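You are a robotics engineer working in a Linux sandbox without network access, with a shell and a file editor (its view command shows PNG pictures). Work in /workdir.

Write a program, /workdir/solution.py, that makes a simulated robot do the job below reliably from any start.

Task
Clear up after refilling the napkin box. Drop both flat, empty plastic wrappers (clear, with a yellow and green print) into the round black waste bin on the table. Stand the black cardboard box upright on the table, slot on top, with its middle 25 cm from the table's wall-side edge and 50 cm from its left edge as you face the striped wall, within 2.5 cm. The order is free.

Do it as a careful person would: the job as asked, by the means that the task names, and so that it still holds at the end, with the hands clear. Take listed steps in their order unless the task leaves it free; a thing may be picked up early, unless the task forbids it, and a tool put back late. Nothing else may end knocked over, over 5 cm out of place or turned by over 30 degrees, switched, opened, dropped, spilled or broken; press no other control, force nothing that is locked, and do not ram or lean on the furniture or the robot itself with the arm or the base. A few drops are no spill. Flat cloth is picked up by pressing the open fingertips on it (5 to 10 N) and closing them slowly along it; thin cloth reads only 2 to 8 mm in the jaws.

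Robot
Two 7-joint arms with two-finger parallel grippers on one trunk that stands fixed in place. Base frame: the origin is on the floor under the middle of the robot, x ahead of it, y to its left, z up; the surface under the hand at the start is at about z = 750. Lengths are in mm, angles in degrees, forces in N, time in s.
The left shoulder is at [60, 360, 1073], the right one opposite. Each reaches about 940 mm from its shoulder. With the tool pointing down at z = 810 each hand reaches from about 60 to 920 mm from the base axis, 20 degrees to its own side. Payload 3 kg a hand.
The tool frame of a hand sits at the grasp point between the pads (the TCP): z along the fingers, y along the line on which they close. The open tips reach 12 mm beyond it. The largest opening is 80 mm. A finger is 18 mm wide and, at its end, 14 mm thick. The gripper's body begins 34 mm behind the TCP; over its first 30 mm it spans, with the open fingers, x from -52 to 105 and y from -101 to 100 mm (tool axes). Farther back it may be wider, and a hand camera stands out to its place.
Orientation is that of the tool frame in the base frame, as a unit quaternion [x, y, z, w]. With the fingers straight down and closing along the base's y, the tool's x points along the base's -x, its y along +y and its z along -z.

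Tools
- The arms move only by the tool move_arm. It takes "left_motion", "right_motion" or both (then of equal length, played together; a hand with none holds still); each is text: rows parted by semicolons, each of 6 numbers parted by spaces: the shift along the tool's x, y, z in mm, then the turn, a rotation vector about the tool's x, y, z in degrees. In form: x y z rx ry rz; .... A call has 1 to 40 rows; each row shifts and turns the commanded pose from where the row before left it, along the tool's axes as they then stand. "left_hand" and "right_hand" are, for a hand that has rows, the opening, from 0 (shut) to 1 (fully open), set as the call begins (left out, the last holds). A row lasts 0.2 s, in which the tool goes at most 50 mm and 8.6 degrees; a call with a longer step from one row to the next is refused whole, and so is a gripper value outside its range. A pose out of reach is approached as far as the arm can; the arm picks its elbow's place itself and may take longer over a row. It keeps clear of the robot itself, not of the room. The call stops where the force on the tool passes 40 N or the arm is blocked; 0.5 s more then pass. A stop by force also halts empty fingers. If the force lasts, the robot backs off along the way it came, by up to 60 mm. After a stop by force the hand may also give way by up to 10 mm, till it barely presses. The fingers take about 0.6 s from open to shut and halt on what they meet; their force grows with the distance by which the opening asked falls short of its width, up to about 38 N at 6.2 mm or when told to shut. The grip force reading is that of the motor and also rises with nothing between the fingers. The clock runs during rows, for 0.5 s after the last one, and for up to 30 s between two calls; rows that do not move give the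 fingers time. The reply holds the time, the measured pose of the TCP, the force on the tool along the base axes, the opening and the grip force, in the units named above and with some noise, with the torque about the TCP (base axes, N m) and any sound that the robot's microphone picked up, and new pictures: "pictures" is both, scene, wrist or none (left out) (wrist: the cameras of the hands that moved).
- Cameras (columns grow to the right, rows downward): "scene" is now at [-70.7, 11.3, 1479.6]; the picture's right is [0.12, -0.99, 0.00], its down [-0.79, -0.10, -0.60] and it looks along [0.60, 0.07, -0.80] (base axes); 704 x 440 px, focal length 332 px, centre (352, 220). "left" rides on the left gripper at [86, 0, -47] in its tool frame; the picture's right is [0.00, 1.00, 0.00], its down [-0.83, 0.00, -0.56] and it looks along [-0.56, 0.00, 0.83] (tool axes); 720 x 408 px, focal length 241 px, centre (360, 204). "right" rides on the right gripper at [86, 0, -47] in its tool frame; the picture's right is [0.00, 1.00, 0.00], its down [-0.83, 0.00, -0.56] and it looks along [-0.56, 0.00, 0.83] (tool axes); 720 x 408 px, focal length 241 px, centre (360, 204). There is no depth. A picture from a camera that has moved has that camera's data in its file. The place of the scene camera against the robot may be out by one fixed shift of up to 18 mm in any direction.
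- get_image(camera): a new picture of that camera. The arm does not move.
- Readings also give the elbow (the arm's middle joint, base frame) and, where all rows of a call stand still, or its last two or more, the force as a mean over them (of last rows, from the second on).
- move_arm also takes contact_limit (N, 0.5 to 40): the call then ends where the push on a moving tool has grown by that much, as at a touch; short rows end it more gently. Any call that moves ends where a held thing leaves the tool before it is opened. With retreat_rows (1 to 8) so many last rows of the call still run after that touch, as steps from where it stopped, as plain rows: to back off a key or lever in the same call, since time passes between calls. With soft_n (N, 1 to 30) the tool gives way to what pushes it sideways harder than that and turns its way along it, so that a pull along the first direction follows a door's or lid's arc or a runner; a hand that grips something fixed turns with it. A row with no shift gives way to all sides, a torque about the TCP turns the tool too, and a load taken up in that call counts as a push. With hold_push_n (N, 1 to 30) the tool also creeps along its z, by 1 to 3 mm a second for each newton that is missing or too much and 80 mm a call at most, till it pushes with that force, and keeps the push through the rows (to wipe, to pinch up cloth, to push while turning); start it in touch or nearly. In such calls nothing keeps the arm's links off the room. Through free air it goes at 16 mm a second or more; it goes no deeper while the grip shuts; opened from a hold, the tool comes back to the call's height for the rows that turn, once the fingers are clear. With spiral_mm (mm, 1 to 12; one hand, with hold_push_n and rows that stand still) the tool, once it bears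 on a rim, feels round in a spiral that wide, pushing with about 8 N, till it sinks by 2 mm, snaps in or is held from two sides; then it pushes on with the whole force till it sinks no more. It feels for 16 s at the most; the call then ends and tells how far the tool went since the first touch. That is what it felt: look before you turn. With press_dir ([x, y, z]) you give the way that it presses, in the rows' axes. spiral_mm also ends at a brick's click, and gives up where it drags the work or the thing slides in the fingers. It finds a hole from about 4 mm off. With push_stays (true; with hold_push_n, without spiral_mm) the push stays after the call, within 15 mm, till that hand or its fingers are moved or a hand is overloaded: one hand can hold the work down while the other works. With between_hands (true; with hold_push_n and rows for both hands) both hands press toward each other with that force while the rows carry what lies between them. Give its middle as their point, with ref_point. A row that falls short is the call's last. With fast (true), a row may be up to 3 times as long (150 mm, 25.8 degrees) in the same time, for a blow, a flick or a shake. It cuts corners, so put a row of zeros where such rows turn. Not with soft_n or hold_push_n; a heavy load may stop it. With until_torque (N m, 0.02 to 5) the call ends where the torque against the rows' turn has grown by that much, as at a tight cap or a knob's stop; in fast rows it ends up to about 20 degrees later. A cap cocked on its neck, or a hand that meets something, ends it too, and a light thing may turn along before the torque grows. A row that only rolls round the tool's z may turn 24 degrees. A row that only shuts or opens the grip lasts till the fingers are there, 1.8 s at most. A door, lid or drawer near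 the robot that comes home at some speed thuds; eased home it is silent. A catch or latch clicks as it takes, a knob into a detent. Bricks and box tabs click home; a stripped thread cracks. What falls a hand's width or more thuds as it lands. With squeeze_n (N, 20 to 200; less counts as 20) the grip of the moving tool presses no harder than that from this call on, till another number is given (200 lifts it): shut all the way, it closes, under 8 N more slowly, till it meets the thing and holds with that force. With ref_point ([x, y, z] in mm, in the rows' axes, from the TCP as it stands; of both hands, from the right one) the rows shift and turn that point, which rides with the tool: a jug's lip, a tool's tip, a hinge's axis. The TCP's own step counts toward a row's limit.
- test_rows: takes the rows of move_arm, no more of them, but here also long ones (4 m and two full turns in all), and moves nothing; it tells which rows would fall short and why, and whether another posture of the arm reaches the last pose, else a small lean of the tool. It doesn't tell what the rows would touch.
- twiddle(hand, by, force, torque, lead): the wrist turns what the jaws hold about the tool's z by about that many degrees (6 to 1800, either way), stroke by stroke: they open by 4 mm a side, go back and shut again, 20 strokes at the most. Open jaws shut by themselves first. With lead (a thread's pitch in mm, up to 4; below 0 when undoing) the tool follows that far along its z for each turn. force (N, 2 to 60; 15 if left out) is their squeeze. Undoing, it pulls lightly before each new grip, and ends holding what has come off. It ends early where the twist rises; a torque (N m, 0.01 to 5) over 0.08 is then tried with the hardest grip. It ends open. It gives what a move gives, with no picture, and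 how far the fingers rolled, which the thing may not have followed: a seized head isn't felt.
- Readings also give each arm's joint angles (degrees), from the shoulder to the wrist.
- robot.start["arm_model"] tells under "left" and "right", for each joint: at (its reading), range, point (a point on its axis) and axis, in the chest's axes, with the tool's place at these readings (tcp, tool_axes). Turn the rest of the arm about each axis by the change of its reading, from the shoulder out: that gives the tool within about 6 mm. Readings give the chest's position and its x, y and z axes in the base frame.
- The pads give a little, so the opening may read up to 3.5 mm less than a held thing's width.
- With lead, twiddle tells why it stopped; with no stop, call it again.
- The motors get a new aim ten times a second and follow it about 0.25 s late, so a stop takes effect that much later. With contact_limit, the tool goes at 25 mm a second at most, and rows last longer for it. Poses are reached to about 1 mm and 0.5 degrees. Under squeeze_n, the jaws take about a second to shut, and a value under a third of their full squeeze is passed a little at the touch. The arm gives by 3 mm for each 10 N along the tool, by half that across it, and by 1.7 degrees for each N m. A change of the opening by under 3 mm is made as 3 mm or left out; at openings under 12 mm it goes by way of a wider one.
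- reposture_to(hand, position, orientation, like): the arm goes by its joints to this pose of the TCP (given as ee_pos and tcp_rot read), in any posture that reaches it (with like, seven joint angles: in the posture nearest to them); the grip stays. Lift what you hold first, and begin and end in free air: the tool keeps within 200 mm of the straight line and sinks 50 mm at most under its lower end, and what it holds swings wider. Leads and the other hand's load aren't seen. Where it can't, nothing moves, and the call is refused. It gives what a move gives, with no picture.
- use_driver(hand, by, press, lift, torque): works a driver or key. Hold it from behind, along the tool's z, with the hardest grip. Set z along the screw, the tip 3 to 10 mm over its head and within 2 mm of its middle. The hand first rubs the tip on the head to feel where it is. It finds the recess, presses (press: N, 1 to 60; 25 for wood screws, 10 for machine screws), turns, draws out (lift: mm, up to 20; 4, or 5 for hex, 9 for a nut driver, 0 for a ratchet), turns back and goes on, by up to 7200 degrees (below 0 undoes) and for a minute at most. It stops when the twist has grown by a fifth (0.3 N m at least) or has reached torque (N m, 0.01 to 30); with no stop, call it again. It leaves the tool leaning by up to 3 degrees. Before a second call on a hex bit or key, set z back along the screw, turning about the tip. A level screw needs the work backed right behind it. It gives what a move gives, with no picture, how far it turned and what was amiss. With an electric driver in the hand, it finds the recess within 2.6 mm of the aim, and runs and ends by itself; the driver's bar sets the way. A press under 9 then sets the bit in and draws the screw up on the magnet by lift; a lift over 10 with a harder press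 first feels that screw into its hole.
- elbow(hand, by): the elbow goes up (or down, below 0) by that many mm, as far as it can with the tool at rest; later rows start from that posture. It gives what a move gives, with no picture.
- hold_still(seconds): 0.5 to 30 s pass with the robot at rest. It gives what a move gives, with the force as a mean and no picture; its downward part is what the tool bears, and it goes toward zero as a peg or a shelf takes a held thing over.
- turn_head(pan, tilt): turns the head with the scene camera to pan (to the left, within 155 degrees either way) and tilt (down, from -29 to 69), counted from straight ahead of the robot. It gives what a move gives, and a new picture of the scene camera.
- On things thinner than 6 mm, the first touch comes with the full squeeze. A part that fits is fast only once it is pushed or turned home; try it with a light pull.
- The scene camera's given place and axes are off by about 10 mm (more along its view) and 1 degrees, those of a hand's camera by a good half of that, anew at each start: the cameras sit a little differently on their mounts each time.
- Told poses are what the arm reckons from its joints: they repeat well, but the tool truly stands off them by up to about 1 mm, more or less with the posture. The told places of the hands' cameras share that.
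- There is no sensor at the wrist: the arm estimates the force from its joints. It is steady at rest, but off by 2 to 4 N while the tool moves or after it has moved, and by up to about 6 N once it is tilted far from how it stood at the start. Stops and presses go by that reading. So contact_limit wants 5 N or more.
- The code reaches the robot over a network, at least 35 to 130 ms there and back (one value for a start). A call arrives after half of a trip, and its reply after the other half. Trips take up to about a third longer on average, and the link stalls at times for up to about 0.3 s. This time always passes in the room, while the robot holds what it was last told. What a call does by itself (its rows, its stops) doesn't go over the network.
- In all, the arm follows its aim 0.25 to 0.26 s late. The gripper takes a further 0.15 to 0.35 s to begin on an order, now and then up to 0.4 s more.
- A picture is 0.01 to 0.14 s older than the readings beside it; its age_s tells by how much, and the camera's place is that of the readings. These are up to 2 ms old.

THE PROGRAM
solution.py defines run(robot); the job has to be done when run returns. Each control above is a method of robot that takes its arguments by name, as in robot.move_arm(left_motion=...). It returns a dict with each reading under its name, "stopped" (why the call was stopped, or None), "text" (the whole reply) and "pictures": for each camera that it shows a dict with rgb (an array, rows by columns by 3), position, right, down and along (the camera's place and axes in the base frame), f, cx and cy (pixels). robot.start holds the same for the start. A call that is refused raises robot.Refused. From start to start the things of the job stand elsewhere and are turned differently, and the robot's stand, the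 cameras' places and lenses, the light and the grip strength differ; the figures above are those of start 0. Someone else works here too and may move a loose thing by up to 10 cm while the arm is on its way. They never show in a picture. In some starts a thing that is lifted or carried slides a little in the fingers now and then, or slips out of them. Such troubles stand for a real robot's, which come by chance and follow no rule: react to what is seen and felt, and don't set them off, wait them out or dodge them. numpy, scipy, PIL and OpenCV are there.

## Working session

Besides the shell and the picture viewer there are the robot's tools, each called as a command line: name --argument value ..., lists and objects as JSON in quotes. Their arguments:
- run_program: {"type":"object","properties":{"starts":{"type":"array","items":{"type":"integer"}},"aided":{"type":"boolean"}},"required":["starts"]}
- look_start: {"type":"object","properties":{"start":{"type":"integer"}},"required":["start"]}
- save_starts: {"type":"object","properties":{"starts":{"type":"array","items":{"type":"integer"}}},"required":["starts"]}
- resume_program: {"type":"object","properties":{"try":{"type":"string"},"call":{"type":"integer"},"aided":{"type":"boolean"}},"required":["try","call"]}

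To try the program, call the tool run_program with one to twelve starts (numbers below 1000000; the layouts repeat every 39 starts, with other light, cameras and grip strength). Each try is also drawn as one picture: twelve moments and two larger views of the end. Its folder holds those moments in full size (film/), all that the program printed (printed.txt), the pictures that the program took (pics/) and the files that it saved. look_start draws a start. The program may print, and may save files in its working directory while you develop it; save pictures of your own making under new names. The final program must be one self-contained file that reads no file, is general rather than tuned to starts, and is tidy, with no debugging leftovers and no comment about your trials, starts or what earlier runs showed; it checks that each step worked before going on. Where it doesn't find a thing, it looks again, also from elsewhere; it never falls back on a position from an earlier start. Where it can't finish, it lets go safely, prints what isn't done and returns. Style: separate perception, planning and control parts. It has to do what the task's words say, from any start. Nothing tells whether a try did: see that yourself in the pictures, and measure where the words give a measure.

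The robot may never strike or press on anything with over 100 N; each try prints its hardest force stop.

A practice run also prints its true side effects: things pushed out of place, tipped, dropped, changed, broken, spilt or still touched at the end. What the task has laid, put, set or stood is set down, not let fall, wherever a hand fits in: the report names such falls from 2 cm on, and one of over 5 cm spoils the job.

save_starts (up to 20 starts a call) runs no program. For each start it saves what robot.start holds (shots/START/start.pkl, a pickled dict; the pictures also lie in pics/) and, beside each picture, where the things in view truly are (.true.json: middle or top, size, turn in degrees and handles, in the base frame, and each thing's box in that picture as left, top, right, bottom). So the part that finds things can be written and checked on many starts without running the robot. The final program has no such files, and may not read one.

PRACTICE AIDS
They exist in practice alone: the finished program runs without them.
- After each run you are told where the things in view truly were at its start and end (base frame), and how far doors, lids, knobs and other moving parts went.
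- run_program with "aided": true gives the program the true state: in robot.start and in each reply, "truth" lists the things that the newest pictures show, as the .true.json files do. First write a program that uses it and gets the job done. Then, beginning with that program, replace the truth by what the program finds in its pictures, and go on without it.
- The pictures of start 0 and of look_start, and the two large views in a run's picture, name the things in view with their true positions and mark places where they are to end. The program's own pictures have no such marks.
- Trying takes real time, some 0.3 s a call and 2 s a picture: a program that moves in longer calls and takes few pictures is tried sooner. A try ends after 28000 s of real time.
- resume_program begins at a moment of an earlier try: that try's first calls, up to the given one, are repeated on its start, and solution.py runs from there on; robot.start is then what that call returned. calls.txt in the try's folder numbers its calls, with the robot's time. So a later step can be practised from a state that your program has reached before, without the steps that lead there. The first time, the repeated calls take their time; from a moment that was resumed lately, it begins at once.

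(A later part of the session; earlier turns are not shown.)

```bash
cd /workdir && ls && cat dev/build.sh && wc -l src/*.py && cat src/1_head.py src/2_perception.py
```

```text
dev
exp
pics
runs
shots
solution.py
src
start0
view
#!/bin/bash
cd /workdir
if [ "$1" = final ]; then cat src/*.py > solution.py; else cat src/*.py dev/tail.py $1 > solution.py; fi
python3 -c "import ast;ast.parse(open('solution.py').read())"
  131 src/1_head.py
  431 src/2_perception.py
  207 src/3_planning.py
  121 src/4_control.py
  307 src/5_job.py
 1197 total
"""Clear the table: the two wrappers into the waste bin, the slotted box onto its place.

The left hand does the work; the right one stands aside and watches the bin.
Lengths are in mm, angles in degrees, forces in N, all in the base frame.
"""
from collections import Counter
from dataclasses import dataclass
from functools import partial
from itertools import combinations, product

import cv2
import numpy as np
from scipy import ndimage, optimize
from scipy.spatial.transform import Rotation

# The job
FROM_WALL_EDGE = 250.0
FROM_LEFT_EDGE = 500.0
PLACE_TOLERANCE = 25.0

# The things
TABLE_Z = 750.0
TABLE_DEPTH, TABLE_WIDTH = 770.0, 1260.0
BOX_HALF = np.array([89.0, 64.0])
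BOX_TOP = TABLE_Z + 82.0
SLOT_MIDDLE, SLOT_HALF = np.array([-2.0, 1.0]), np.array([42.0, 15.0])
BIN_TOP = TABLE_Z + 265.0
BIN_RADIUS, BIN_MOUTH_RADIUS, BIN_FOOT_RADIUS = 122.0, 113.0, 90.0
FILM_Z = TABLE_Z + 7.0
PRINT_AREA = 165.0 * 76.0
PRINT_TO_MIDDLE = 42.0
FLOWERS_Z, FLOWERS_TOP = TABLE_Z + 155.0, TABLE_Z + 240.0
FLOWERS_RADIUS, POT_RADIUS = 95.0, 65.0

# The robot
SHOULDERS = {"left": np.array([60.0, 360.0, 1073.0]), "right": np.array([60.0, -360.0, 1073.0])}
FULL_OPENING = 80.0
TIP_LENGTH, TIP_THICKNESS = 12.0, 14.0
CAMERA_IN_TOOL = np.array([86.0, 0.0, -47.0])
CAMERA_AXES_IN_TOOL = np.array([[0.0, -0.83, -0.56], [1.0, 0.0, 0.0], [0.0, -0.56, 0.83]])
DOWN = np.array([0.0, 0.0, -1.0])


def turn2(degrees):
    c, s = np.cos(np.radians(degrees)), np.sin(np.radians(degrees))
    return np.array([[c, -s], [s, c]])


def heading(vector):
    return float(np.degrees(np.arctan2(vector[1], vector[0])))


def wrapped(degrees, period=360.0):
    return (degrees + period / 2) % period - period / 2


def distance(a, b):
    return float(np.linalg.norm(np.asarray(a)[:2] - np.asarray(b)[:2]))


def at_height(xy, z):
    xy = np.asarray(xy, float)[..., :2]
    return np.concatenate([xy, np.full(xy.shape[:-1] + (1,), float(z))], -1)


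@dataclass
class Pose:
    """A place of the TCP. At yaw 0 the jaws close along y; a lean tips the fingers toward the yaw."""
    position: np.ndarray
    rotation: Rotation

    @staticmethod
    def down(position, yaw=0.0, lean=0.0):
        return Pose(np.array(position, float), Rotation.from_euler("ZY", [yaw, 180.0 - lean], degrees=True))

    def at(self, xy=None, z=None):
        return Pose(at_height(self.position if xy is None else xy, self.position[2] if z is None else z), self.rotation)

    def raised(self, by):
        return self.at(z=self.position[2] + by)

    def points(self, local):
        return self.position + self.rotation.apply(local)


@dataclass
class Table:
    corner: np.ndarray  # where the wall-side edge meets the left edge
    yaw: float

    def point(self, from_wall, from_left):
        return self.corner - turn2(self.yaw) @ [from_wall, from_left]

    def inset(self, xy):
        """How far points lie inside the nearest edge (below 0: off the table)."""
        local = (self.corner - np.asarray(xy)[..., :2]) @ turn2(self.yaw)
        return np.minimum(local, [TABLE_DEPTH, TABLE_WIDTH] - local).min(-1)

    @property
    def goal(self):
        return self.point(FROM_WALL_EDGE, FROM_LEFT_EDGE)


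@dataclass
class Box:
    xy: np.ndarray
    yaw: float  # of the long axis, away from the end flap

    def point(self, local):
        return self.xy + np.asarray(local, float) @ turn2(self.yaw).T


@dataclass
class Wrapper:
    xy: np.ndarray
    print_xy: np.ndarray
    area: float


@dataclass
class Layout:
    """What was last seen."""
    table: Table = None
    box: Box = None
    bin: np.ndarray = None
    flowers: np.ndarray = None
    wrappers: tuple = ()


class Trouble(Exception):
    """A step did not work out."""


# ======================================================================================
# Perception
# ======================================================================================

def lattice(half, step):
    n = np.round(np.broadcast_to(half, 2) / step).astype(int)
    return np.dstack(np.meshgrid(np.arange(-n[0], n[0] + 1), np.arange(-n[1], n[1] + 1), indexing="ij")) * float(step)


def disc(radius):
    size = 2 * max(1, int(round(radius))) + 1
    return cv2.getStructuringElement(cv2.MORPH_ELLIPSE, (size, size))


def opened(mask, radius):
    return cv2.morphologyEx(mask.astype(np.uint8), cv2.MORPH_OPEN, disc(radius)) > 0


def closed(mask, radius):
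    return cv2.morphologyEx(mask.astype(np.uint8), cv2.MORPH_CLOSE, disc(radius)) > 0


def grown(mask, radius):
    return cv2.dilate(mask.astype(np.uint8), disc(radius)) > 0


def blobs(mask):
    """The connected parts of a mask, the largest first."""
    labels, count = ndimage.label(mask)
    sizes = np.bincount(labels.ravel())[1:]
    return [labels == i + 1 for i in np.argsort(-sizes)[:8]] if count else []


def ramp(value, zero, one):
    return np.clip((value - zero) / (one - zero), 0.0, 1.0)


class Mount:
    """How a camera truly sits: a shift and a turn from its told place, in its own axes."""

    def __init__(self, error=np.zeros(6)):
        self.error = np.array(error, float)

    def correct(self, position, axes):
        return (position + axes @ self.error[:3],
                axes @ Rotation.from_rotvec(self.error[3:], degrees=True).as_matrix())


class View:
    """A picture with its camera; gap is the opening of the fingers that a hand's camera sees."""

    def __init__(self, picture, mount=None, gap=None):
        self.rgb = np.asarray(picture["rgb"], np.float32)
        self.told = (np.asarray(picture["position"], float),
                     np.column_stack([picture[k] for k in ("right", "down", "along")]).astype(float))
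        self.f = float(picture["f"])
        self.centre = np.array([picture["cx"], picture["cy"]], float) - 0.5
        self.mount = mount or Mount()
        self.clear = self._clear_of_fingers(gap)
        self.wood = self._wood_colour()

    @property
    def position(self):
        return self.mount.correct(*self.told)[0]

    def _clear_of_fingers(self, gap):
        clear = np.ones(self.rgb.shape[:2], np.float32)
        for side in (-1, 1) if gap is not None else ():
            corners = np.array([[x, side * (gap / 2 + y), z] for x in (-15, 15)
                                for y, z in ((-5, 15), (20, 15), (-5, -15), (8, -40), (36, -40), (30, -15))])
            local = (corners - CAMERA_IN_TOOL) @ CAMERA_AXES_IN_TOOL
            outline = cv2.convexHull((self.centre + self.f * local[:, :2] / local[:, 2:]).astype(np.int32))
            cv2.fillConvexPoly(clear, outline, 0.0)
        return clear

    def _wood_colour(self):
        """The table's colour in this picture: the yardstick for its exposure and colour cast."""
        rgb, seen, _ = self.plan((560.0, 70.0), (300.0, 560.0), TABLE_Z, 8.0, smooth=False)
        red, green, blue = np.moveaxis(rgb + 1.0, -1, 0)
        brown = seen & (red > 1.08 * green) & (red < 1.6 * green) & (blue < 0.87 * green) & (green > 18) & (green < 140)
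        return np.median(rgb[brown], 0) if brown.sum() > 50 else np.array([63.0, 49.0, 33.0])

    def project(self, points, mount=None):
        position, axes = (mount or self.mount).correct(*self.told)
        local = (np.asarray(points, float) - position) @ axes
        depth = local[..., 2:]
        return np.where(depth > 1, self.centre + self.f * local[..., :2] / np.maximum(depth, 1), -1e4)

    def on_table(self, pixels, mount):
        position, axes = mount.correct(*self.told)
        rays = np.column_stack([(pixels - self.centre) / self.f, np.ones(len(pixels))]) @ axes.T
        return position[:2] + rays[:, :2] * (TABLE_Z - position[2]) / rays[:, 2:]

    def sees(self, points):
        uv = np.round(self.project(points)).astype(int)
        rows, columns = self.clear.shape
        inside = (uv[..., 0] > 0) & (uv[..., 0] < columns - 1) & (uv[..., 1] > 0) & (uv[..., 1] < rows - 1)
        return inside & (self.clear[np.clip(uv[..., 1], 0, rows - 1), np.clip(uv[..., 0], 0, columns - 1)] > 0)

    def smoothed(self, point, step):
        """The picture, blurred so that it can be sampled every step mm around point."""
        pixels = step * self.f / np.linalg.norm(point - self.position)
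        return cv2.GaussianBlur(self.rgb, (0, 0), max(0.5, 0.4 * pixels))

    def sample(self, source, points, mount=None):
        uv = self.project(points, mount).astype(np.float32)
        return cv2.remap(source, uv[..., 0], uv[..., 1], cv2.INTER_LINEAR, borderMode=cv2.BORDER_REPLICATE)

    def plan(self, centre, half, z, step, yaw=0.0, smooth=True):
        """The level plane z as seen from straight above: colours, what is in sight, and the cells' places."""
        xy = lattice(half, step) @ turn2(yaw).T + np.asarray(centre, float)
        source = self.smoothed(at_height(centre, z), step) if smooth else self.rgb
        return self.sample(source, at_height(xy, z)), self.sees(at_height(xy, z)), xy

    def balanced(self, rgb):
        """Red, green and blue without the cast, in units of the table's green."""
        return np.moveaxis(rgb / self.wood * [1.29, 1.0, 0.67], -1, 0) + 1e-3


# ---- colours

def is_wood(view, rgb):
    red, green, blue = view.balanced(rgb)
    return (red - blue > 0.24) & (red - blue < 1.15) & (red - green > 0.25 * (red - blue)) & (green < 1.75)


def is_print(view, rgb):
    red, green, blue = view.balanced(rgb)
    return (green > 2.0) & (red < 1.12 * green) & (red > 0.88 * green) & (blue < 0.84 * green)


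def greenness(view, rgb):
    red, green, blue = view.balanced(rgb)
    return ramp(red / green, 0.98, 0.85) * ramp(blue / green, 1.15, 1.0) * (green > 0.7)


def is_red(view, rgb):
    red, green, blue = view.balanced(rgb)
    return (red > 0.7) & (red > 2.5 * green) & (red > 2.5 * blue)


def blackness(view, rgb):
    red, green, blue = view.balanced(rgb)
    return ramp(green, 1.5, 0.9) * ramp(np.abs(red - blue), 0.36, 0.16)


# ---- the table

def best_line(along, across):
    """The nearly level line across = a + b * along that most points lie on: (a, b, their count)."""
    best = (0.0, 0.0, 0)
    for slope in np.tan(np.radians(np.arange(-15.0, 15.1, 0.5))) if len(along) > 10 else ():
        offsets = np.sort(across - slope * along)
        counts = np.searchsorted(offsets, offsets + 7.0) - np.arange(len(offsets))
        if counts.max() > best[2]:
            best = (offsets[counts.argmax()] + 3.5, slope, int(counts.max()))
    offset, slope, count = best
    for _ in range(2 if count > 10 else 0):
        near = np.abs(across - offset - slope * along) < 5.0
        slope, offset = np.polyfit(along[near], across[near], 1)
    return offset, slope, count


def find_table(views, step=2.0):
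    """The table by its wall-side and left edges: where the wood ends in all the views together."""
    edges = ([], [])
    maps = []
    for view in views:
        rgb, seen, xy = view.plan((680.0, 280.0), (520.0, 640.0), TABLE_Z, step)
        maps.append((opened(is_wood(view, rgb) & seen, 10.0 / step), seen))
    parts = blobs(np.any([wood for wood, _ in maps], 0))
    if not parts:
        return None
    for (wood, seen), axis in product(maps, (0, 1)):
        top, mask, in_sight, places = (np.moveaxis(a, axis, 0) for a in (parts[0], wood & parts[0], seen, xy))
        lanes = np.flatnonzero(mask.any(0))
        last, last_of_all = (len(a) - 1 - a[::-1, lanes].argmax(0) for a in (mask, top))
        ahead = np.minimum(last + np.arange(1, 7)[:, None], len(mask) - 1)
        good = in_sight[ahead, lanes].all(0) & (last + 6 < len(mask)) & ((last_of_all - last) * step < 25.0)
        edges[axis].append(places[last[good], lanes[good]] + np.eye(2)[axis] * step / 2)
    lines = []
    for axis, points in enumerate(map(np.vstack, edges)):
        offset, slope, count = best_line(points[:, 1 - axis], points[:, axis])
        if count * step < 300.0:
            return None
        lines.append(points[np.abs(points[:, axis] - offset - slope * points[:, 1 - axis]) < 6.0])
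    wall, left = lines

    def misfit(p):
        return np.r_[((wall - p[:2]) @ turn2(p[2]))[:, 0], ((left - p[:2]) @ turn2(p[2]))[:, 1]]

    fit = optimize.least_squares(misfit, [wall[:, 0].mean(), left[:, 1].mean(), 0.0])
    return Table(fit.x[:2], fit.x[2]) if np.std(fit.fun) < 5.0 else None


# ---- how a hand's camera sits

def grain(view, step):
    """The fine markings of the bare wood as seen from above (0 elsewhere), and the cells' places."""
    rgb, seen, xy = view.plan((600.0, 230.0), (440.0, 540.0), TABLE_Z, step)
    bare = ~grown(~(closed(is_wood(view, rgb), 1) & seen), 8.0 / step)

    def local_mean(values, width):
        weight = cv2.GaussianBlur(bare.astype(np.float32), (0, 0), width / step)
        return cv2.GaussianBlur(values * bare, (0, 0), width / step) / np.maximum(weight, 1e-3)

    light = np.log(rgb.mean(-1) + 10.0)
    marks = local_mean(light, 1.5) - local_mean(light, 7.0)
    return np.clip(marks / np.sqrt(local_mean(marks ** 2, 30.0) + 1e-6), -3.0, 3.0) * bare, xy


def grain_matches(one, other, size, reach):
    """Patches of one grain map found again in the other: (cell, shift in cells, sharpness of the match)."""
    for row, column in product(*(range(reach, n - size - reach, size * 2 // 3) for n in one.shape)):
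        patch = one[row:row + size, column:column + size]
        around = other[row - reach:row + size + reach, column - reach:column + size + reach]
        if min(np.mean(patch != 0), np.mean(around[reach:-reach, reach:-reach] != 0)) < 0.6:
            continue
        match = cv2.matchTemplate(around, patch, cv2.TM_CCORR_NORMED)
        i, j = np.unravel_index(match.argmax(), match.shape)
        if match[i, j] < 0.4 or not (0 < i < 2 * reach and 0 < j < 2 * reach):
            continue
        near = match[i - 1:i + 2, j - 1:j + 2].astype(float)
        slope = np.array([near[2, 1] - near[0, 1], near[1, 2] - near[1, 0]]) / 2
        twist = (near[0, 2] + near[2, 0] - near[0, 0] - near[2, 2]) / 4
        curve = np.array([[2 * near[1, 1] - near[0, 1] - near[2, 1], twist], [twist, 2 * near[1, 1] - near[1, 0] - near[1, 2]]])
        if np.linalg.eigvalsh(curve)[0] > 1e-3:
            shift = np.array([i, j]) - reach + np.linalg.solve(curve, slope)
            yield (row + size // 2, column + size // 2), shift, np.linalg.cholesky(curve)


def fit_mount(views, step=1.5):
    """Sets the mount shared by the views so that they agree on the wood's grain; tells whether they do."""
    mount, spread = views[0].mount, np.array([6.0, 6.0, 8.0, 0.6, 0.6, 0.6])
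    for reach, slack in ((45.0, 1.0), (9.0, 0.3)):
        maps, pairs = [grain(view, step) for view in views], []
        for (a, (one, xy)), (b, (other, _)) in combinations(zip(views, maps), 2):
            found = list(grain_matches(one, other, int(100.0 / step), int(reach / step)))
            if found:
                cells, shifts, weights = map(np.array, zip(*found))
                places = at_height(xy[tuple(cells.T)], TABLE_Z)
                pairs.append((a, a.project(places), b, b.project(places + at_height(shifts * step, 0.0)), weights))
        if len(pairs) < 3:
            return False

        def misfit(error):
            trial = Mount(error)
            return np.concatenate([np.einsum("ni,nij->nj", a.on_table(in_a, trial) - b.on_table(in_b, trial), weights).ravel()
                                   for a, in_a, b, in_b, weights in pairs] + [0.3 * error / spread])

        for scale in (4.0 * slack, slack):
            fit = optimize.least_squares(misfit, mount.error, loss="cauchy", f_scale=scale, x_scale=spread)
            mount.error = fit.x
    return len(fit.fun) > 80 and np.median(np.abs(fit.fun)) < 0.3


# ---- the box

def box_pattern(step):
    """The box's top with a strip of table round it, as brightness and tealness."""
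    fine = 4
    u, v = np.moveaxis(lattice(np.round((BOX_HALF + 6.0) / step) * step, step / fine), -1, 0)
    pattern = np.zeros(u.shape + (2,), np.float32)
    pattern[:] = (0.25, -0.12)
    for (u0, u1, v0, v1), look in (
            ((-89, 89, -64, 64), (0.0, 0.0)),
            ((-91, -87, -64, 64), (0.75, 0.0)),  # the flap's worn edge
            ((-47, 43, -16.5, 18.5), (0.9, 0.0)),  # the slot's cut rim
            ((-44, 40, -14, 16), (0.35, 0.0)),
            ((-77, -26, 42, 52), (0.7, 0.0)),  # lines of text
            ((-77, -16, 29, 35), (0.35, 0.3)),
            ((-39, 40, -32.5, -26.5), (0.45, 0.0)),
            ((51.5, 81.5, -16, -2), (1.0, 0.0)),  # the router's picture
            ((54.5, 58, -2, 18), (0.65, 0.0)),
            ((74.5, 78, -2, 18), (0.65, 0.0)),
            ((-87, -42, -59, -50), (0.25, 0.3)),  # the waves
            ((-42, 12, -56, -46), (0.25, 0.3)),
            ((12, 56, -60, -51), (0.25, 0.3)),
            ((56, 89, -56, -46), (0.25, 0.3))):
        pattern[(u >= u0) & (u <= u1) & (v >= v0) & (v <= v1)] = look
    return cv2.GaussianBlur(pattern, (0, 0), 0.5 * fine)[::fine, ::fine]


def box_features(rgb):
    root = np.sqrt(rgb / 255.0)
    return np.dstack([root.mean(-1), (root[..., 1] + root[..., 2]) / 2 - root[..., 0]]).astype(np.float32)


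def find_box(view, near=(560.0, 70.0), within=(480.0, 640.0), yaws=np.arange(-180.0, 180.0, 7.5)):
    """The slotted top of the box around near, or None."""
    step = 4.0
    pattern = box_pattern(step)
    source = box_features(view.smoothed(at_height(near, BOX_TOP), step))
    best = (-1.0, None)
    for yaw in yaws:
        xy = lattice(np.abs(turn2(yaw)) @ np.broadcast_to(within, 2) + BOX_HALF, step) @ turn2(yaw).T + near
        match = cv2.matchTemplate(view.sample(source, at_height(xy, BOX_TOP)), pattern, cv2.TM_CCOEFF_NORMED)
        middles = xy[pattern.shape[0] // 2:, pattern.shape[1] // 2:][:match.shape[0], :match.shape[1]]
        match[~view.sees(at_height(middles, BOX_TOP)) | (np.abs(middles - near) > within).any(-1)] = -1.0
        peak = np.unravel_index(match.argmax(), match.shape)
        if match[peak] > best[0]:
            best = (match[peak], Box(middles[peak], yaw))
    if best[1] is None:
        return None
    box, score = refine_box(view, best[1])
    return box if score > 0.6 else None


def box_is_at(view, box):
    seen, score = refine_box(view, box)
    return score > 0.45 and distance(seen.xy, box.xy) < 8.0


def refine_box(view, box):
    """The pose near box where the print round the slot matches best, and how well (1 is a perfect match)."""
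    pose = np.r_[box.xy, box.yaw]
    for step in (4.0, 2.0):
        local = lattice(BOX_HALF + 6.0, step)
        seen = view.sees(at_height(Box(pose[:2], pose[2]).point(local), BOX_TOP))
        if seen.mean() < 0.35:
            return box, 0.0
        seen &= (np.abs(local) < BOX_HALF - 1.0).all(-1) & (np.abs(local - SLOT_MIDDLE) > SLOT_HALF - 2.0).any(-1)
        source = box_features(view.smoothed(at_height(pose, BOX_TOP), step))
        slopes = np.linalg.qr(np.column_stack([np.ones(seen.sum()), local[seen]]))[0]

        def evened(features):
            return (features[seen] - slopes @ (slopes.T @ features[seen])).ravel()

        pattern = evened(box_pattern(step))

        def mismatch(p):
            look = evened(view.sample(source, at_height(Box(p[:2], p[2]).point(local), BOX_TOP)))
            return -look @ pattern / (np.linalg.norm(look) * np.linalg.norm(pattern) + 1e-9)

        fit = optimize.minimize(mismatch, pose, method="Nelder-Mead", options={
            "initial_simplex": pose + np.vstack([np.zeros(3), np.eye(3) * step * 0.7]), "xatol": 0.05, "fatol": 1e-4})
        pose = fit.x
    return Box(pose[:2], wrapped(pose[2])), -fit.fun


# ---- the bin

def find_bin(view, near=(560.0, 70.0), within=(420.0, 620.0), step=2.0):
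    """The middle around near about which the most rays cross from a dark mouth onto a rim, or None."""
    border = int((BIN_RADIUS + 10.0) / step)
    rgb, seen, xy = view.plan(near, np.add(np.broadcast_to(within, 2), border * step), BIN_TOP, step)
    rgb = cv2.GaussianBlur(rgb, (0, 0), 1.0)
    light, black = np.log(rgb.mean(-1) + 0.2 * view.wood[1]), blackness(view, rgb).astype(np.float32)

    def at(cells, radius=0.0, angle=0.0):
        i, j = border + np.round(turn2(angle)[:, 0] * radius / step).astype(int)
        return cells[i:i + cells.shape[0] - 2 * border, j:j + cells.shape[1] - 2 * border]

    votes, voters, angles = 0.0, 0.0, np.arange(0.0, 360.0, 6.0)
    for angle in angles:
        in_sight = at(seen, BIN_MOUTH_RADIUS, angle)
        rise = at(light, BIN_MOUTH_RADIUS + 4.0, angle) - at(light, BIN_MOUTH_RADIUS - 4.0, angle)
        dark = np.minimum(at(black, BIN_MOUTH_RADIUS - 10.0, angle), at(black, BIN_MOUTH_RADIUS - 30.0, angle))
        votes, voters = votes + np.clip(rise / 0.3, -0.5, 1.0) * dark * in_sight, voters + in_sight
    score = votes / np.maximum(voters, 0.7 * len(angles))
    peak = np.unravel_index(score.argmax(), score.shape)
    return at(xy)[peak] if score[peak] > 0.5 else None


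# ---- the wrappers and the flowers

def through_mouth(view, points, bin_xy, margin=0.0):
    """Whether the lines of sight to points pass through the bin's mouth."""
    eye = view.position
    share = (BIN_TOP - eye[2]) / (points[..., 2:] - eye[2])
    return np.linalg.norm(eye[:2] + share * (points[..., :2] - eye[:2]) - bin_xy, axis=-1) < BIN_RADIUS + margin


def find_wrappers(view, table, bin_xy=None, step=2.0):
    """The wrappers whose print a view shows on the table."""
    rgb, seen, xy = view.plan(table.point(TABLE_DEPTH / 2, TABLE_WIDTH / 2),
                              (TABLE_DEPTH / 2 + 30.0, TABLE_WIDTH / 2 + 30.0), FILM_Z, step, table.yaw)
    if bin_xy is not None:
        seen &= ~through_mouth(view, at_height(xy, FILM_Z), bin_xy, 30.0)
    yellow = is_print(view, rgb) & seen & (table.inset(xy) > 10.0)
    green = greenness(view, rgb) * seen
    wrappers = []
    for part in blobs(opened(closed(opened(yellow, 1), 9.0 / step), 6.0 / step)):
        outline = np.zeros(part.shape, np.uint8)
        cv2.fillConvexPoly(outline, cv2.convexHull(np.argwhere(part)[:, ::-1].astype(np.int32)), 1)
        around = grown(outline, 18.0 / step)
        if part.sum() * step ** 2 < 0.12 * PRINT_AREA or green[around].sum() * step ** 2 < 60.0:
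            continue
        print_xy = xy[outline > 0].mean(0)
        narrow = np.linalg.eigh(np.cov(xy[outline > 0].T))[1][:, 0]
        across = (xy[around] - print_xy) @ narrow
        stripes = [max(green[around][np.abs(side * across - out) < 5.0].sum() for out in (30.0, 35.0, 40.0, 45.0))
                   for side in (-1, 1)]
        whole = 0.6 * PRINT_AREA < outline.sum() * step ** 2 < 1.5 * PRINT_AREA
        to_clear_half = int(stripes[0] > 2.0 * stripes[1]) - int(stripes[1] > 2.0 * stripes[0]) if whole else 0
        wrappers.append(Wrapper(print_xy + to_clear_half * PRINT_TO_MIDDLE * narrow, print_xy, outline.sum() * step ** 2))
    return wrappers


def merged(sightings):
    """One wrapper for each that any view shows, from the view that shows the most of it."""
    wrappers = []
    for wrapper in sorted((wrapper for seen in sightings for wrapper in seen), key=lambda wrapper: abs(wrapper.area - PRINT_AREA)):
        if all(distance(wrapper.print_xy, other.print_xy) > 80.0 for other in wrappers):
            wrappers.append(wrapper)
    return tuple(wrappers)


def print_in_bin(views, bin_xy, step=3.0):
    """The height at which two views from above agree on print in or on the bin, or None if they show none."""
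    best = (0.15, None)
    for z in np.arange(TABLE_Z, BIN_TOP + 61.0, 15.0):
        masks = []
        for view in views:
            rgb, seen, xy = view.plan(bin_xy, BIN_RADIUS + 40.0, z, step)
            inside = np.linalg.norm(xy - bin_xy, axis=-1) < (BIN_RADIUS + 40.0 if z > BIN_TOP - 30.0 else BIN_RADIUS)
            masks.append(opened(is_print(view, rgb) & seen & inside, 1))
        both, either = np.all(masks, 0).sum(), np.any(masks, 0).sum()
        if both * step ** 2 > 400.0 and both / either > best[0]:
            best = (both / either, z)
    return best[1]


def find_flowers(view, table, step=4.0):
    """The middle of the bunch of red flowers, or None."""
    rgb, seen, xy = view.plan(table.point(TABLE_DEPTH / 2, TABLE_WIDTH / 2),
                              (TABLE_DEPTH / 2, TABLE_WIDTH / 2), FLOWERS_Z, step, table.yaw)
    parts = blobs(closed(opened(is_red(view, rgb) & seen, 1), 20.0 / step))
    return xy[parts[0]].mean(0) if parts and parts[0].sum() * step ** 2 > 2000.0 else None
```

```bash
cd /workdir && cat src/3_planning.py
```

```text
# ======================================================================================
# Planning
# ======================================================================================

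TRAVEL_Z = BIN_TOP + 110.0  # the hand and a hanging wrapper pass over everything
SLOT_Z = BOX_TOP - 2.0      # of the TCP, with the fingertips in the slot
SLOT_PLAY = np.array([3.0, 8.0])  # of the spread fingers, along the slot and across it
HOOK_PULL = 120.0
PINCH_OPENING = 56.0


def block(xs, ys, zs):
    return np.array(list(product(xs, ys, zs)), float)


HAND_BODY = np.vstack([
    block((-52, 0, 35), (-101, -50, 0, 50, 100), (-34, -85, -135)),  # the gripper
    block((70, 105), (-20, 20), (-30, -80)),                         # its camera
    block((-55, 0, 55), (-55, 0, 55), (-190, -270))])                # the wrist
FINGERS = block((-10, 10), (-56, 56), (TIP_LENGTH, -15))


def bearing(hand, xy):
    return heading(np.asarray(xy)[:2] - SHOULDERS[hand][:2])


def strain(hand, pose, nearest=290.0):
    """By how much the wrist lies too near to its shoulder or too far from it for an easy posture."""
    axis = pose.rotation.apply([0.0, 0.0, 1.0])
    back = SHOULDERS[hand] - pose.points([0.0, 0.0, -207.0])
    offset = back - axis * (back @ axis)
    span = np.linalg.norm(back - 88.0 * offset / np.linalg.norm(offset))
    return max(nearest - span, span - 685.0, 0.0)


def clearance(points, layout, box_counts=True):
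    """The least distance from points to the bin, the flowers and the box."""
    xy, z = points[:, :2], points[:, 2]
    gaps = [np.full(len(z), 200.0)]
    if layout.bin is not None:
        radius = np.interp(z, [TABLE_Z, BIN_TOP - 60.0, BIN_TOP - 40.0], [BIN_FOOT_RADIUS, BIN_RADIUS - 6.0, BIN_RADIUS + 18.0])
        gaps.append(np.maximum(np.linalg.norm(xy - layout.bin, axis=1) - radius, z - BIN_TOP))
    if layout.flowers is not None:
        radius = np.where(z > BOX_TOP + 10.0, FLOWERS_RADIUS, POT_RADIUS)
        gaps.append(np.maximum(np.linalg.norm(xy - layout.flowers, axis=1) - radius, z - FLOWERS_TOP))
    if layout.box is not None and box_counts:
        gaps.append(np.maximum((np.abs((xy - layout.box.xy) @ turn2(layout.box.yaw)) - BOX_HALF).max(1), z - BOX_TOP))
    return float(np.min(gaps))


def column(pose, top=TRAVEL_Z):
    """The points that the hand passes on its way straight down to pose."""
    points = pose.points(np.vstack([HAND_BODY, FINGERS]))
    return np.vstack([points + [0.0, 0.0, up] for up in np.arange(0.0, max(top - pose.position[2], 1.0), 40.0)])


def viewpoint(hand, target, height, yaw, leans=range(-35, 16, 5), off_axis=22.0):
    """A pose in easy reach from which the hand's camera, that high over target, has it clear of the fingers."""
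    def pose_for(lean):
        eye = at_height(target[:2] - turn2(yaw) @ [height * np.tan(np.radians(lean + off_axis)), 0.0], target[2] + height)
        return Pose.down(eye - Pose.down(np.zeros(3), yaw, lean).points(CAMERA_IN_TOOL), yaw, lean)

    return pose_for(min(leans, key=lambda lean: strain(hand, pose_for(lean)) + 0.2 * abs(lean + off_axis - 5.0)))


def watch_pose(bin_xy):
    """Where the right hand has the bin in view and leaves room for the left one."""
    place = np.array([np.clip(bin_xy[0], 400.0, 600.0), bin_xy[1] - 330.0, BIN_TOP + 290.0])
    return Pose.down(place, heading(bin_xy - place[:2]), 5.0)


def length(route):
    return float(np.linalg.norm(np.diff(route, axis=0), axis=1).sum())


def along(route, spacing=25.0):
    return np.vstack([np.linspace(a, b, 2 + int(distance(a, b) / spacing)) for a, b in zip(route, route[1:])])


def in_the_way(wrapper, box, goal):
    return np.linalg.norm(along([box.xy, goal]) - wrapper.xy, axis=1).min() < 150.0


@dataclass
class SlotHold:
    """A way to slide the box by its slot. Nothing is squeezed, for the card would crack."""
    offset: np.ndarray  # of the TCP from the box's middle, in the box's axes
    turn: float
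    lean: float
    entering: float  # the opening on the way in
    sliding: float

    @staticmethod
    def spread(turn):
        """Both fingers in the slot, spread along it: the box follows in any direction."""
        return SlotHold(SLOT_MIDDLE, turn, 0.0, 28.0, 48.0)

    @staticmethod
    def hook(end, side, turn, lean):
        """One finger at an end of the slot: it draws the box that way, out of a tight place."""
        return SlotHold(SLOT_MIDDLE + [22.0 * end, side * (70.0 + TIP_THICKNESS) / 2], turn, lean, 70.0, 70.0)

    def pose(self, box):
        return Pose.down(at_height(box.point(self.offset), SLOT_Z), box.yaw + self.turn, self.lean)

    def awkwardness(self, box, layout):
        pose = self.pose(box)
        twisted = not -110.0 < wrapped(box.yaw + self.turn - bearing("left", box.xy)) < 95.0
        return (1000.0 * twisted + 8.0 * max(0.0, strain("left", pose) - 48.0) + abs(self.lean)
                + 12.0 * max(0.0, 25.0 - clearance(column(pose), layout, box_counts=False)))


def route_cost(route, hold, box, layout):
    """The length of a route of the box's middle, and more for coming near to things or to an edge."""
    outline = box.point(block((-1, -0.5, 0, 0.5, 1), (-1, 0, 1), (0,))[:, :2] * BOX_HALF)
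    load = np.vstack([at_height(outline, BOX_TOP), hold.pose(box).points(HAND_BODY)])
    stops = along(route)
    room = np.array([clearance(load + at_height(stop - box.xy, 0.0), layout, box_counts=False) for stop in stops])
    film = min((np.linalg.norm(stops - wrapper.xy, axis=1).min() for wrapper in layout.wrappers), default=np.inf)
    edge = layout.table.inset(stops)
    strained = max(strain("left", hold.pose(Box(stop, box.yaw))) for stop in stops)
    return (length(route) + 3.0 * np.maximum(0.0, 35.0 - room).sum() + 3.0 * max(0.0, 175.0 - film)
            + 20.0 * max(0.0, min(edge[0], 90.0) - edge.min()) + 8.0 * max(0.0, strained - 48.0))


def plan_slide_home(box, layout):
    """(cost, hold, route) for sliding box all the way to the goal."""
    goal = layout.table.goal
    cost, hold = min(((hold.awkwardness(box, layout) + hold.awkwardness(Box(goal, box.yaw), layout), hold)
                      for hold in map(SlotHold.spread, (-90.0, 90.0))), key=lambda plan: plan[0])
    middle, across = (box.xy + goal) / 2, turn2(heading(goal - box.xy)) @ [0.0, 1.0]
    bends = [middle + across * out for out in (-200.0, -120.0, -60.0, 60.0, 120.0, 200.0)]
    bends += [np.array([box.xy[0], goal[1]]), np.array([goal[0], box.xy[1]])]
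    routes = [[box.xy, goal]] + [[box.xy, bend, goal] for bend in bends]
    return min(((cost + route_cost(route, hold, box, layout), hold, route) for route in routes), key=lambda plan: plan[0])


def plan_slide(layout):
    """The hold and the route of the box's middle: to the goal, or first to where there is room for that."""
    box = layout.box
    plans = [plan_slide_home(box, layout)]
    for end in (1, -1) if plans[0][1].awkwardness(box, layout) > 30.0 else ():
        drawn = Box(box.point([end * HOOK_PULL, 0.0]), box.yaw)
        hooks = [SlotHold.hook(end, *choice) for choice in product((1, -1), (0.0, 180.0), (0.0, -10.0, -20.0, 10.0))]
        cost, hold = min(((hold.awkwardness(box, layout) + hold.awkwardness(drawn, layout), hold) for hold in hooks),
                         key=lambda plan: plan[0])
        route = [box.xy, drawn.xy]
        onward = plan_slide_home(drawn, layout)[0] - distance(drawn.xy, layout.table.goal) + distance(box.xy, layout.table.goal)
        plans.append((cost + route_cost(route, hold, box, layout) - HOOK_PULL + onward, hold, route))
    _, hold, route = min(plans, key=lambda plan: plan[0])
    if clearance(column(hold.pose(box)), layout, box_counts=False) < -10.0:
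        raise Trouble("there is no room for the hand at the box")
    return hold, route


def plan_pinch(wrapper, layout, attempt=0):
    """The pose of the left hand with its fingertips on the wrapper; each attempt takes it another way."""
    aim, plans = wrapper.xy + (0.0, 0.6, 0.3, 1.0)[attempt % 4] * (wrapper.print_xy - wrapper.xy), []
    for offset, turn, lean in product(lattice(45.0, 15.0).reshape(-1, 2), (0, -30, 30, -60, 60, -90), (0, -8, -16, -24, -32, 10)):
        xy = aim + offset
        pose = Pose.down(at_height(xy, TABLE_Z + TIP_LENGTH), bearing("left", xy) + turn, lean)
        cost = (np.linalg.norm(offset) + abs(lean) + 0.2 * abs(turn + 30.0 * (attempt % 3))
                + strain("left", pose) + 0.7 * strain("left", pose, nearest=335.0))
        plans.append((cost, pose))
    best = (np.inf, None)
    for cost, pose in sorted(plans, key=lambda plan: plan[0]):
        if cost >= min(best[0], 250.0):
            break
        room = min(clearance(column(pose), layout), layout.table.inset(pose.points(FINGERS)).min())
        if room > 5.0:
            best = min(best, (cost + 3.0 * max(0.0, 35.0 - room), pose), key=lambda plan: plan[0])
    if best[1] is None:
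        raise Trouble("there is no room for the hand at a wrapper")
    return best[1]


def plan_release(bin_xy, held):
    """The lowest pose over the bin that has the point held (tool frame) over the middle of its mouth."""
    def pose_for(lean):
        pose = Pose.down(np.zeros(3), bearing("left", bin_xy), lean)
        return pose.at(bin_xy - pose.points(held)[:2], BIN_TOP + 20.0 - pose.points(HAND_BODY)[:, 2].min())

    return pose_for(min(range(-20, 61, 5), key=lambda lean: abs(lean) + 2.0 * strain("left", pose_for(lean))))


def carry_route(start, end, layout):
    """The poses from start to end, by a bend if that keeps the load from passing over the box or the flowers."""
    def cost(bend):
        route = [start.position[:2], bend, end.position[:2]]
        stops = along(route)
        near = sum(max(0.0, 210.0 - np.linalg.norm(stops - thing, axis=1).min())
                   for thing in (layout.box.xy, layout.flowers) if thing is not None)
        return length(route) + 2.0 * near + 2.0 * max(0.0, 200.0 - layout.table.inset(bend))

    middle = (start.position[:2] + end.position[:2]) / 2
    bend = min((middle + [out, 0.0] for out in np.arange(-200.0, 101.0, 25.0)), key=cost)
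    halfway = start.rotation * Rotation.from_rotvec((start.rotation.inv() * end.rotation).as_rotvec() / 2)
    return Pose(at_height(bend, TRAVEL_Z), halfway), end


def over(pose, hand="left"):
    """A pose at travel height over pose, drawn in toward the shoulder as far as its reach asks."""
    high = pose.at(z=max(TRAVEL_Z, pose.position[2]))
    inward = turn2(bearing(hand, pose.position)) @ [-10.0, 0.0]
    return min((high.at(high.position[:2] + k * inward) for k in range(12)), key=lambda p: strain(hand, p) > 15.0)
```

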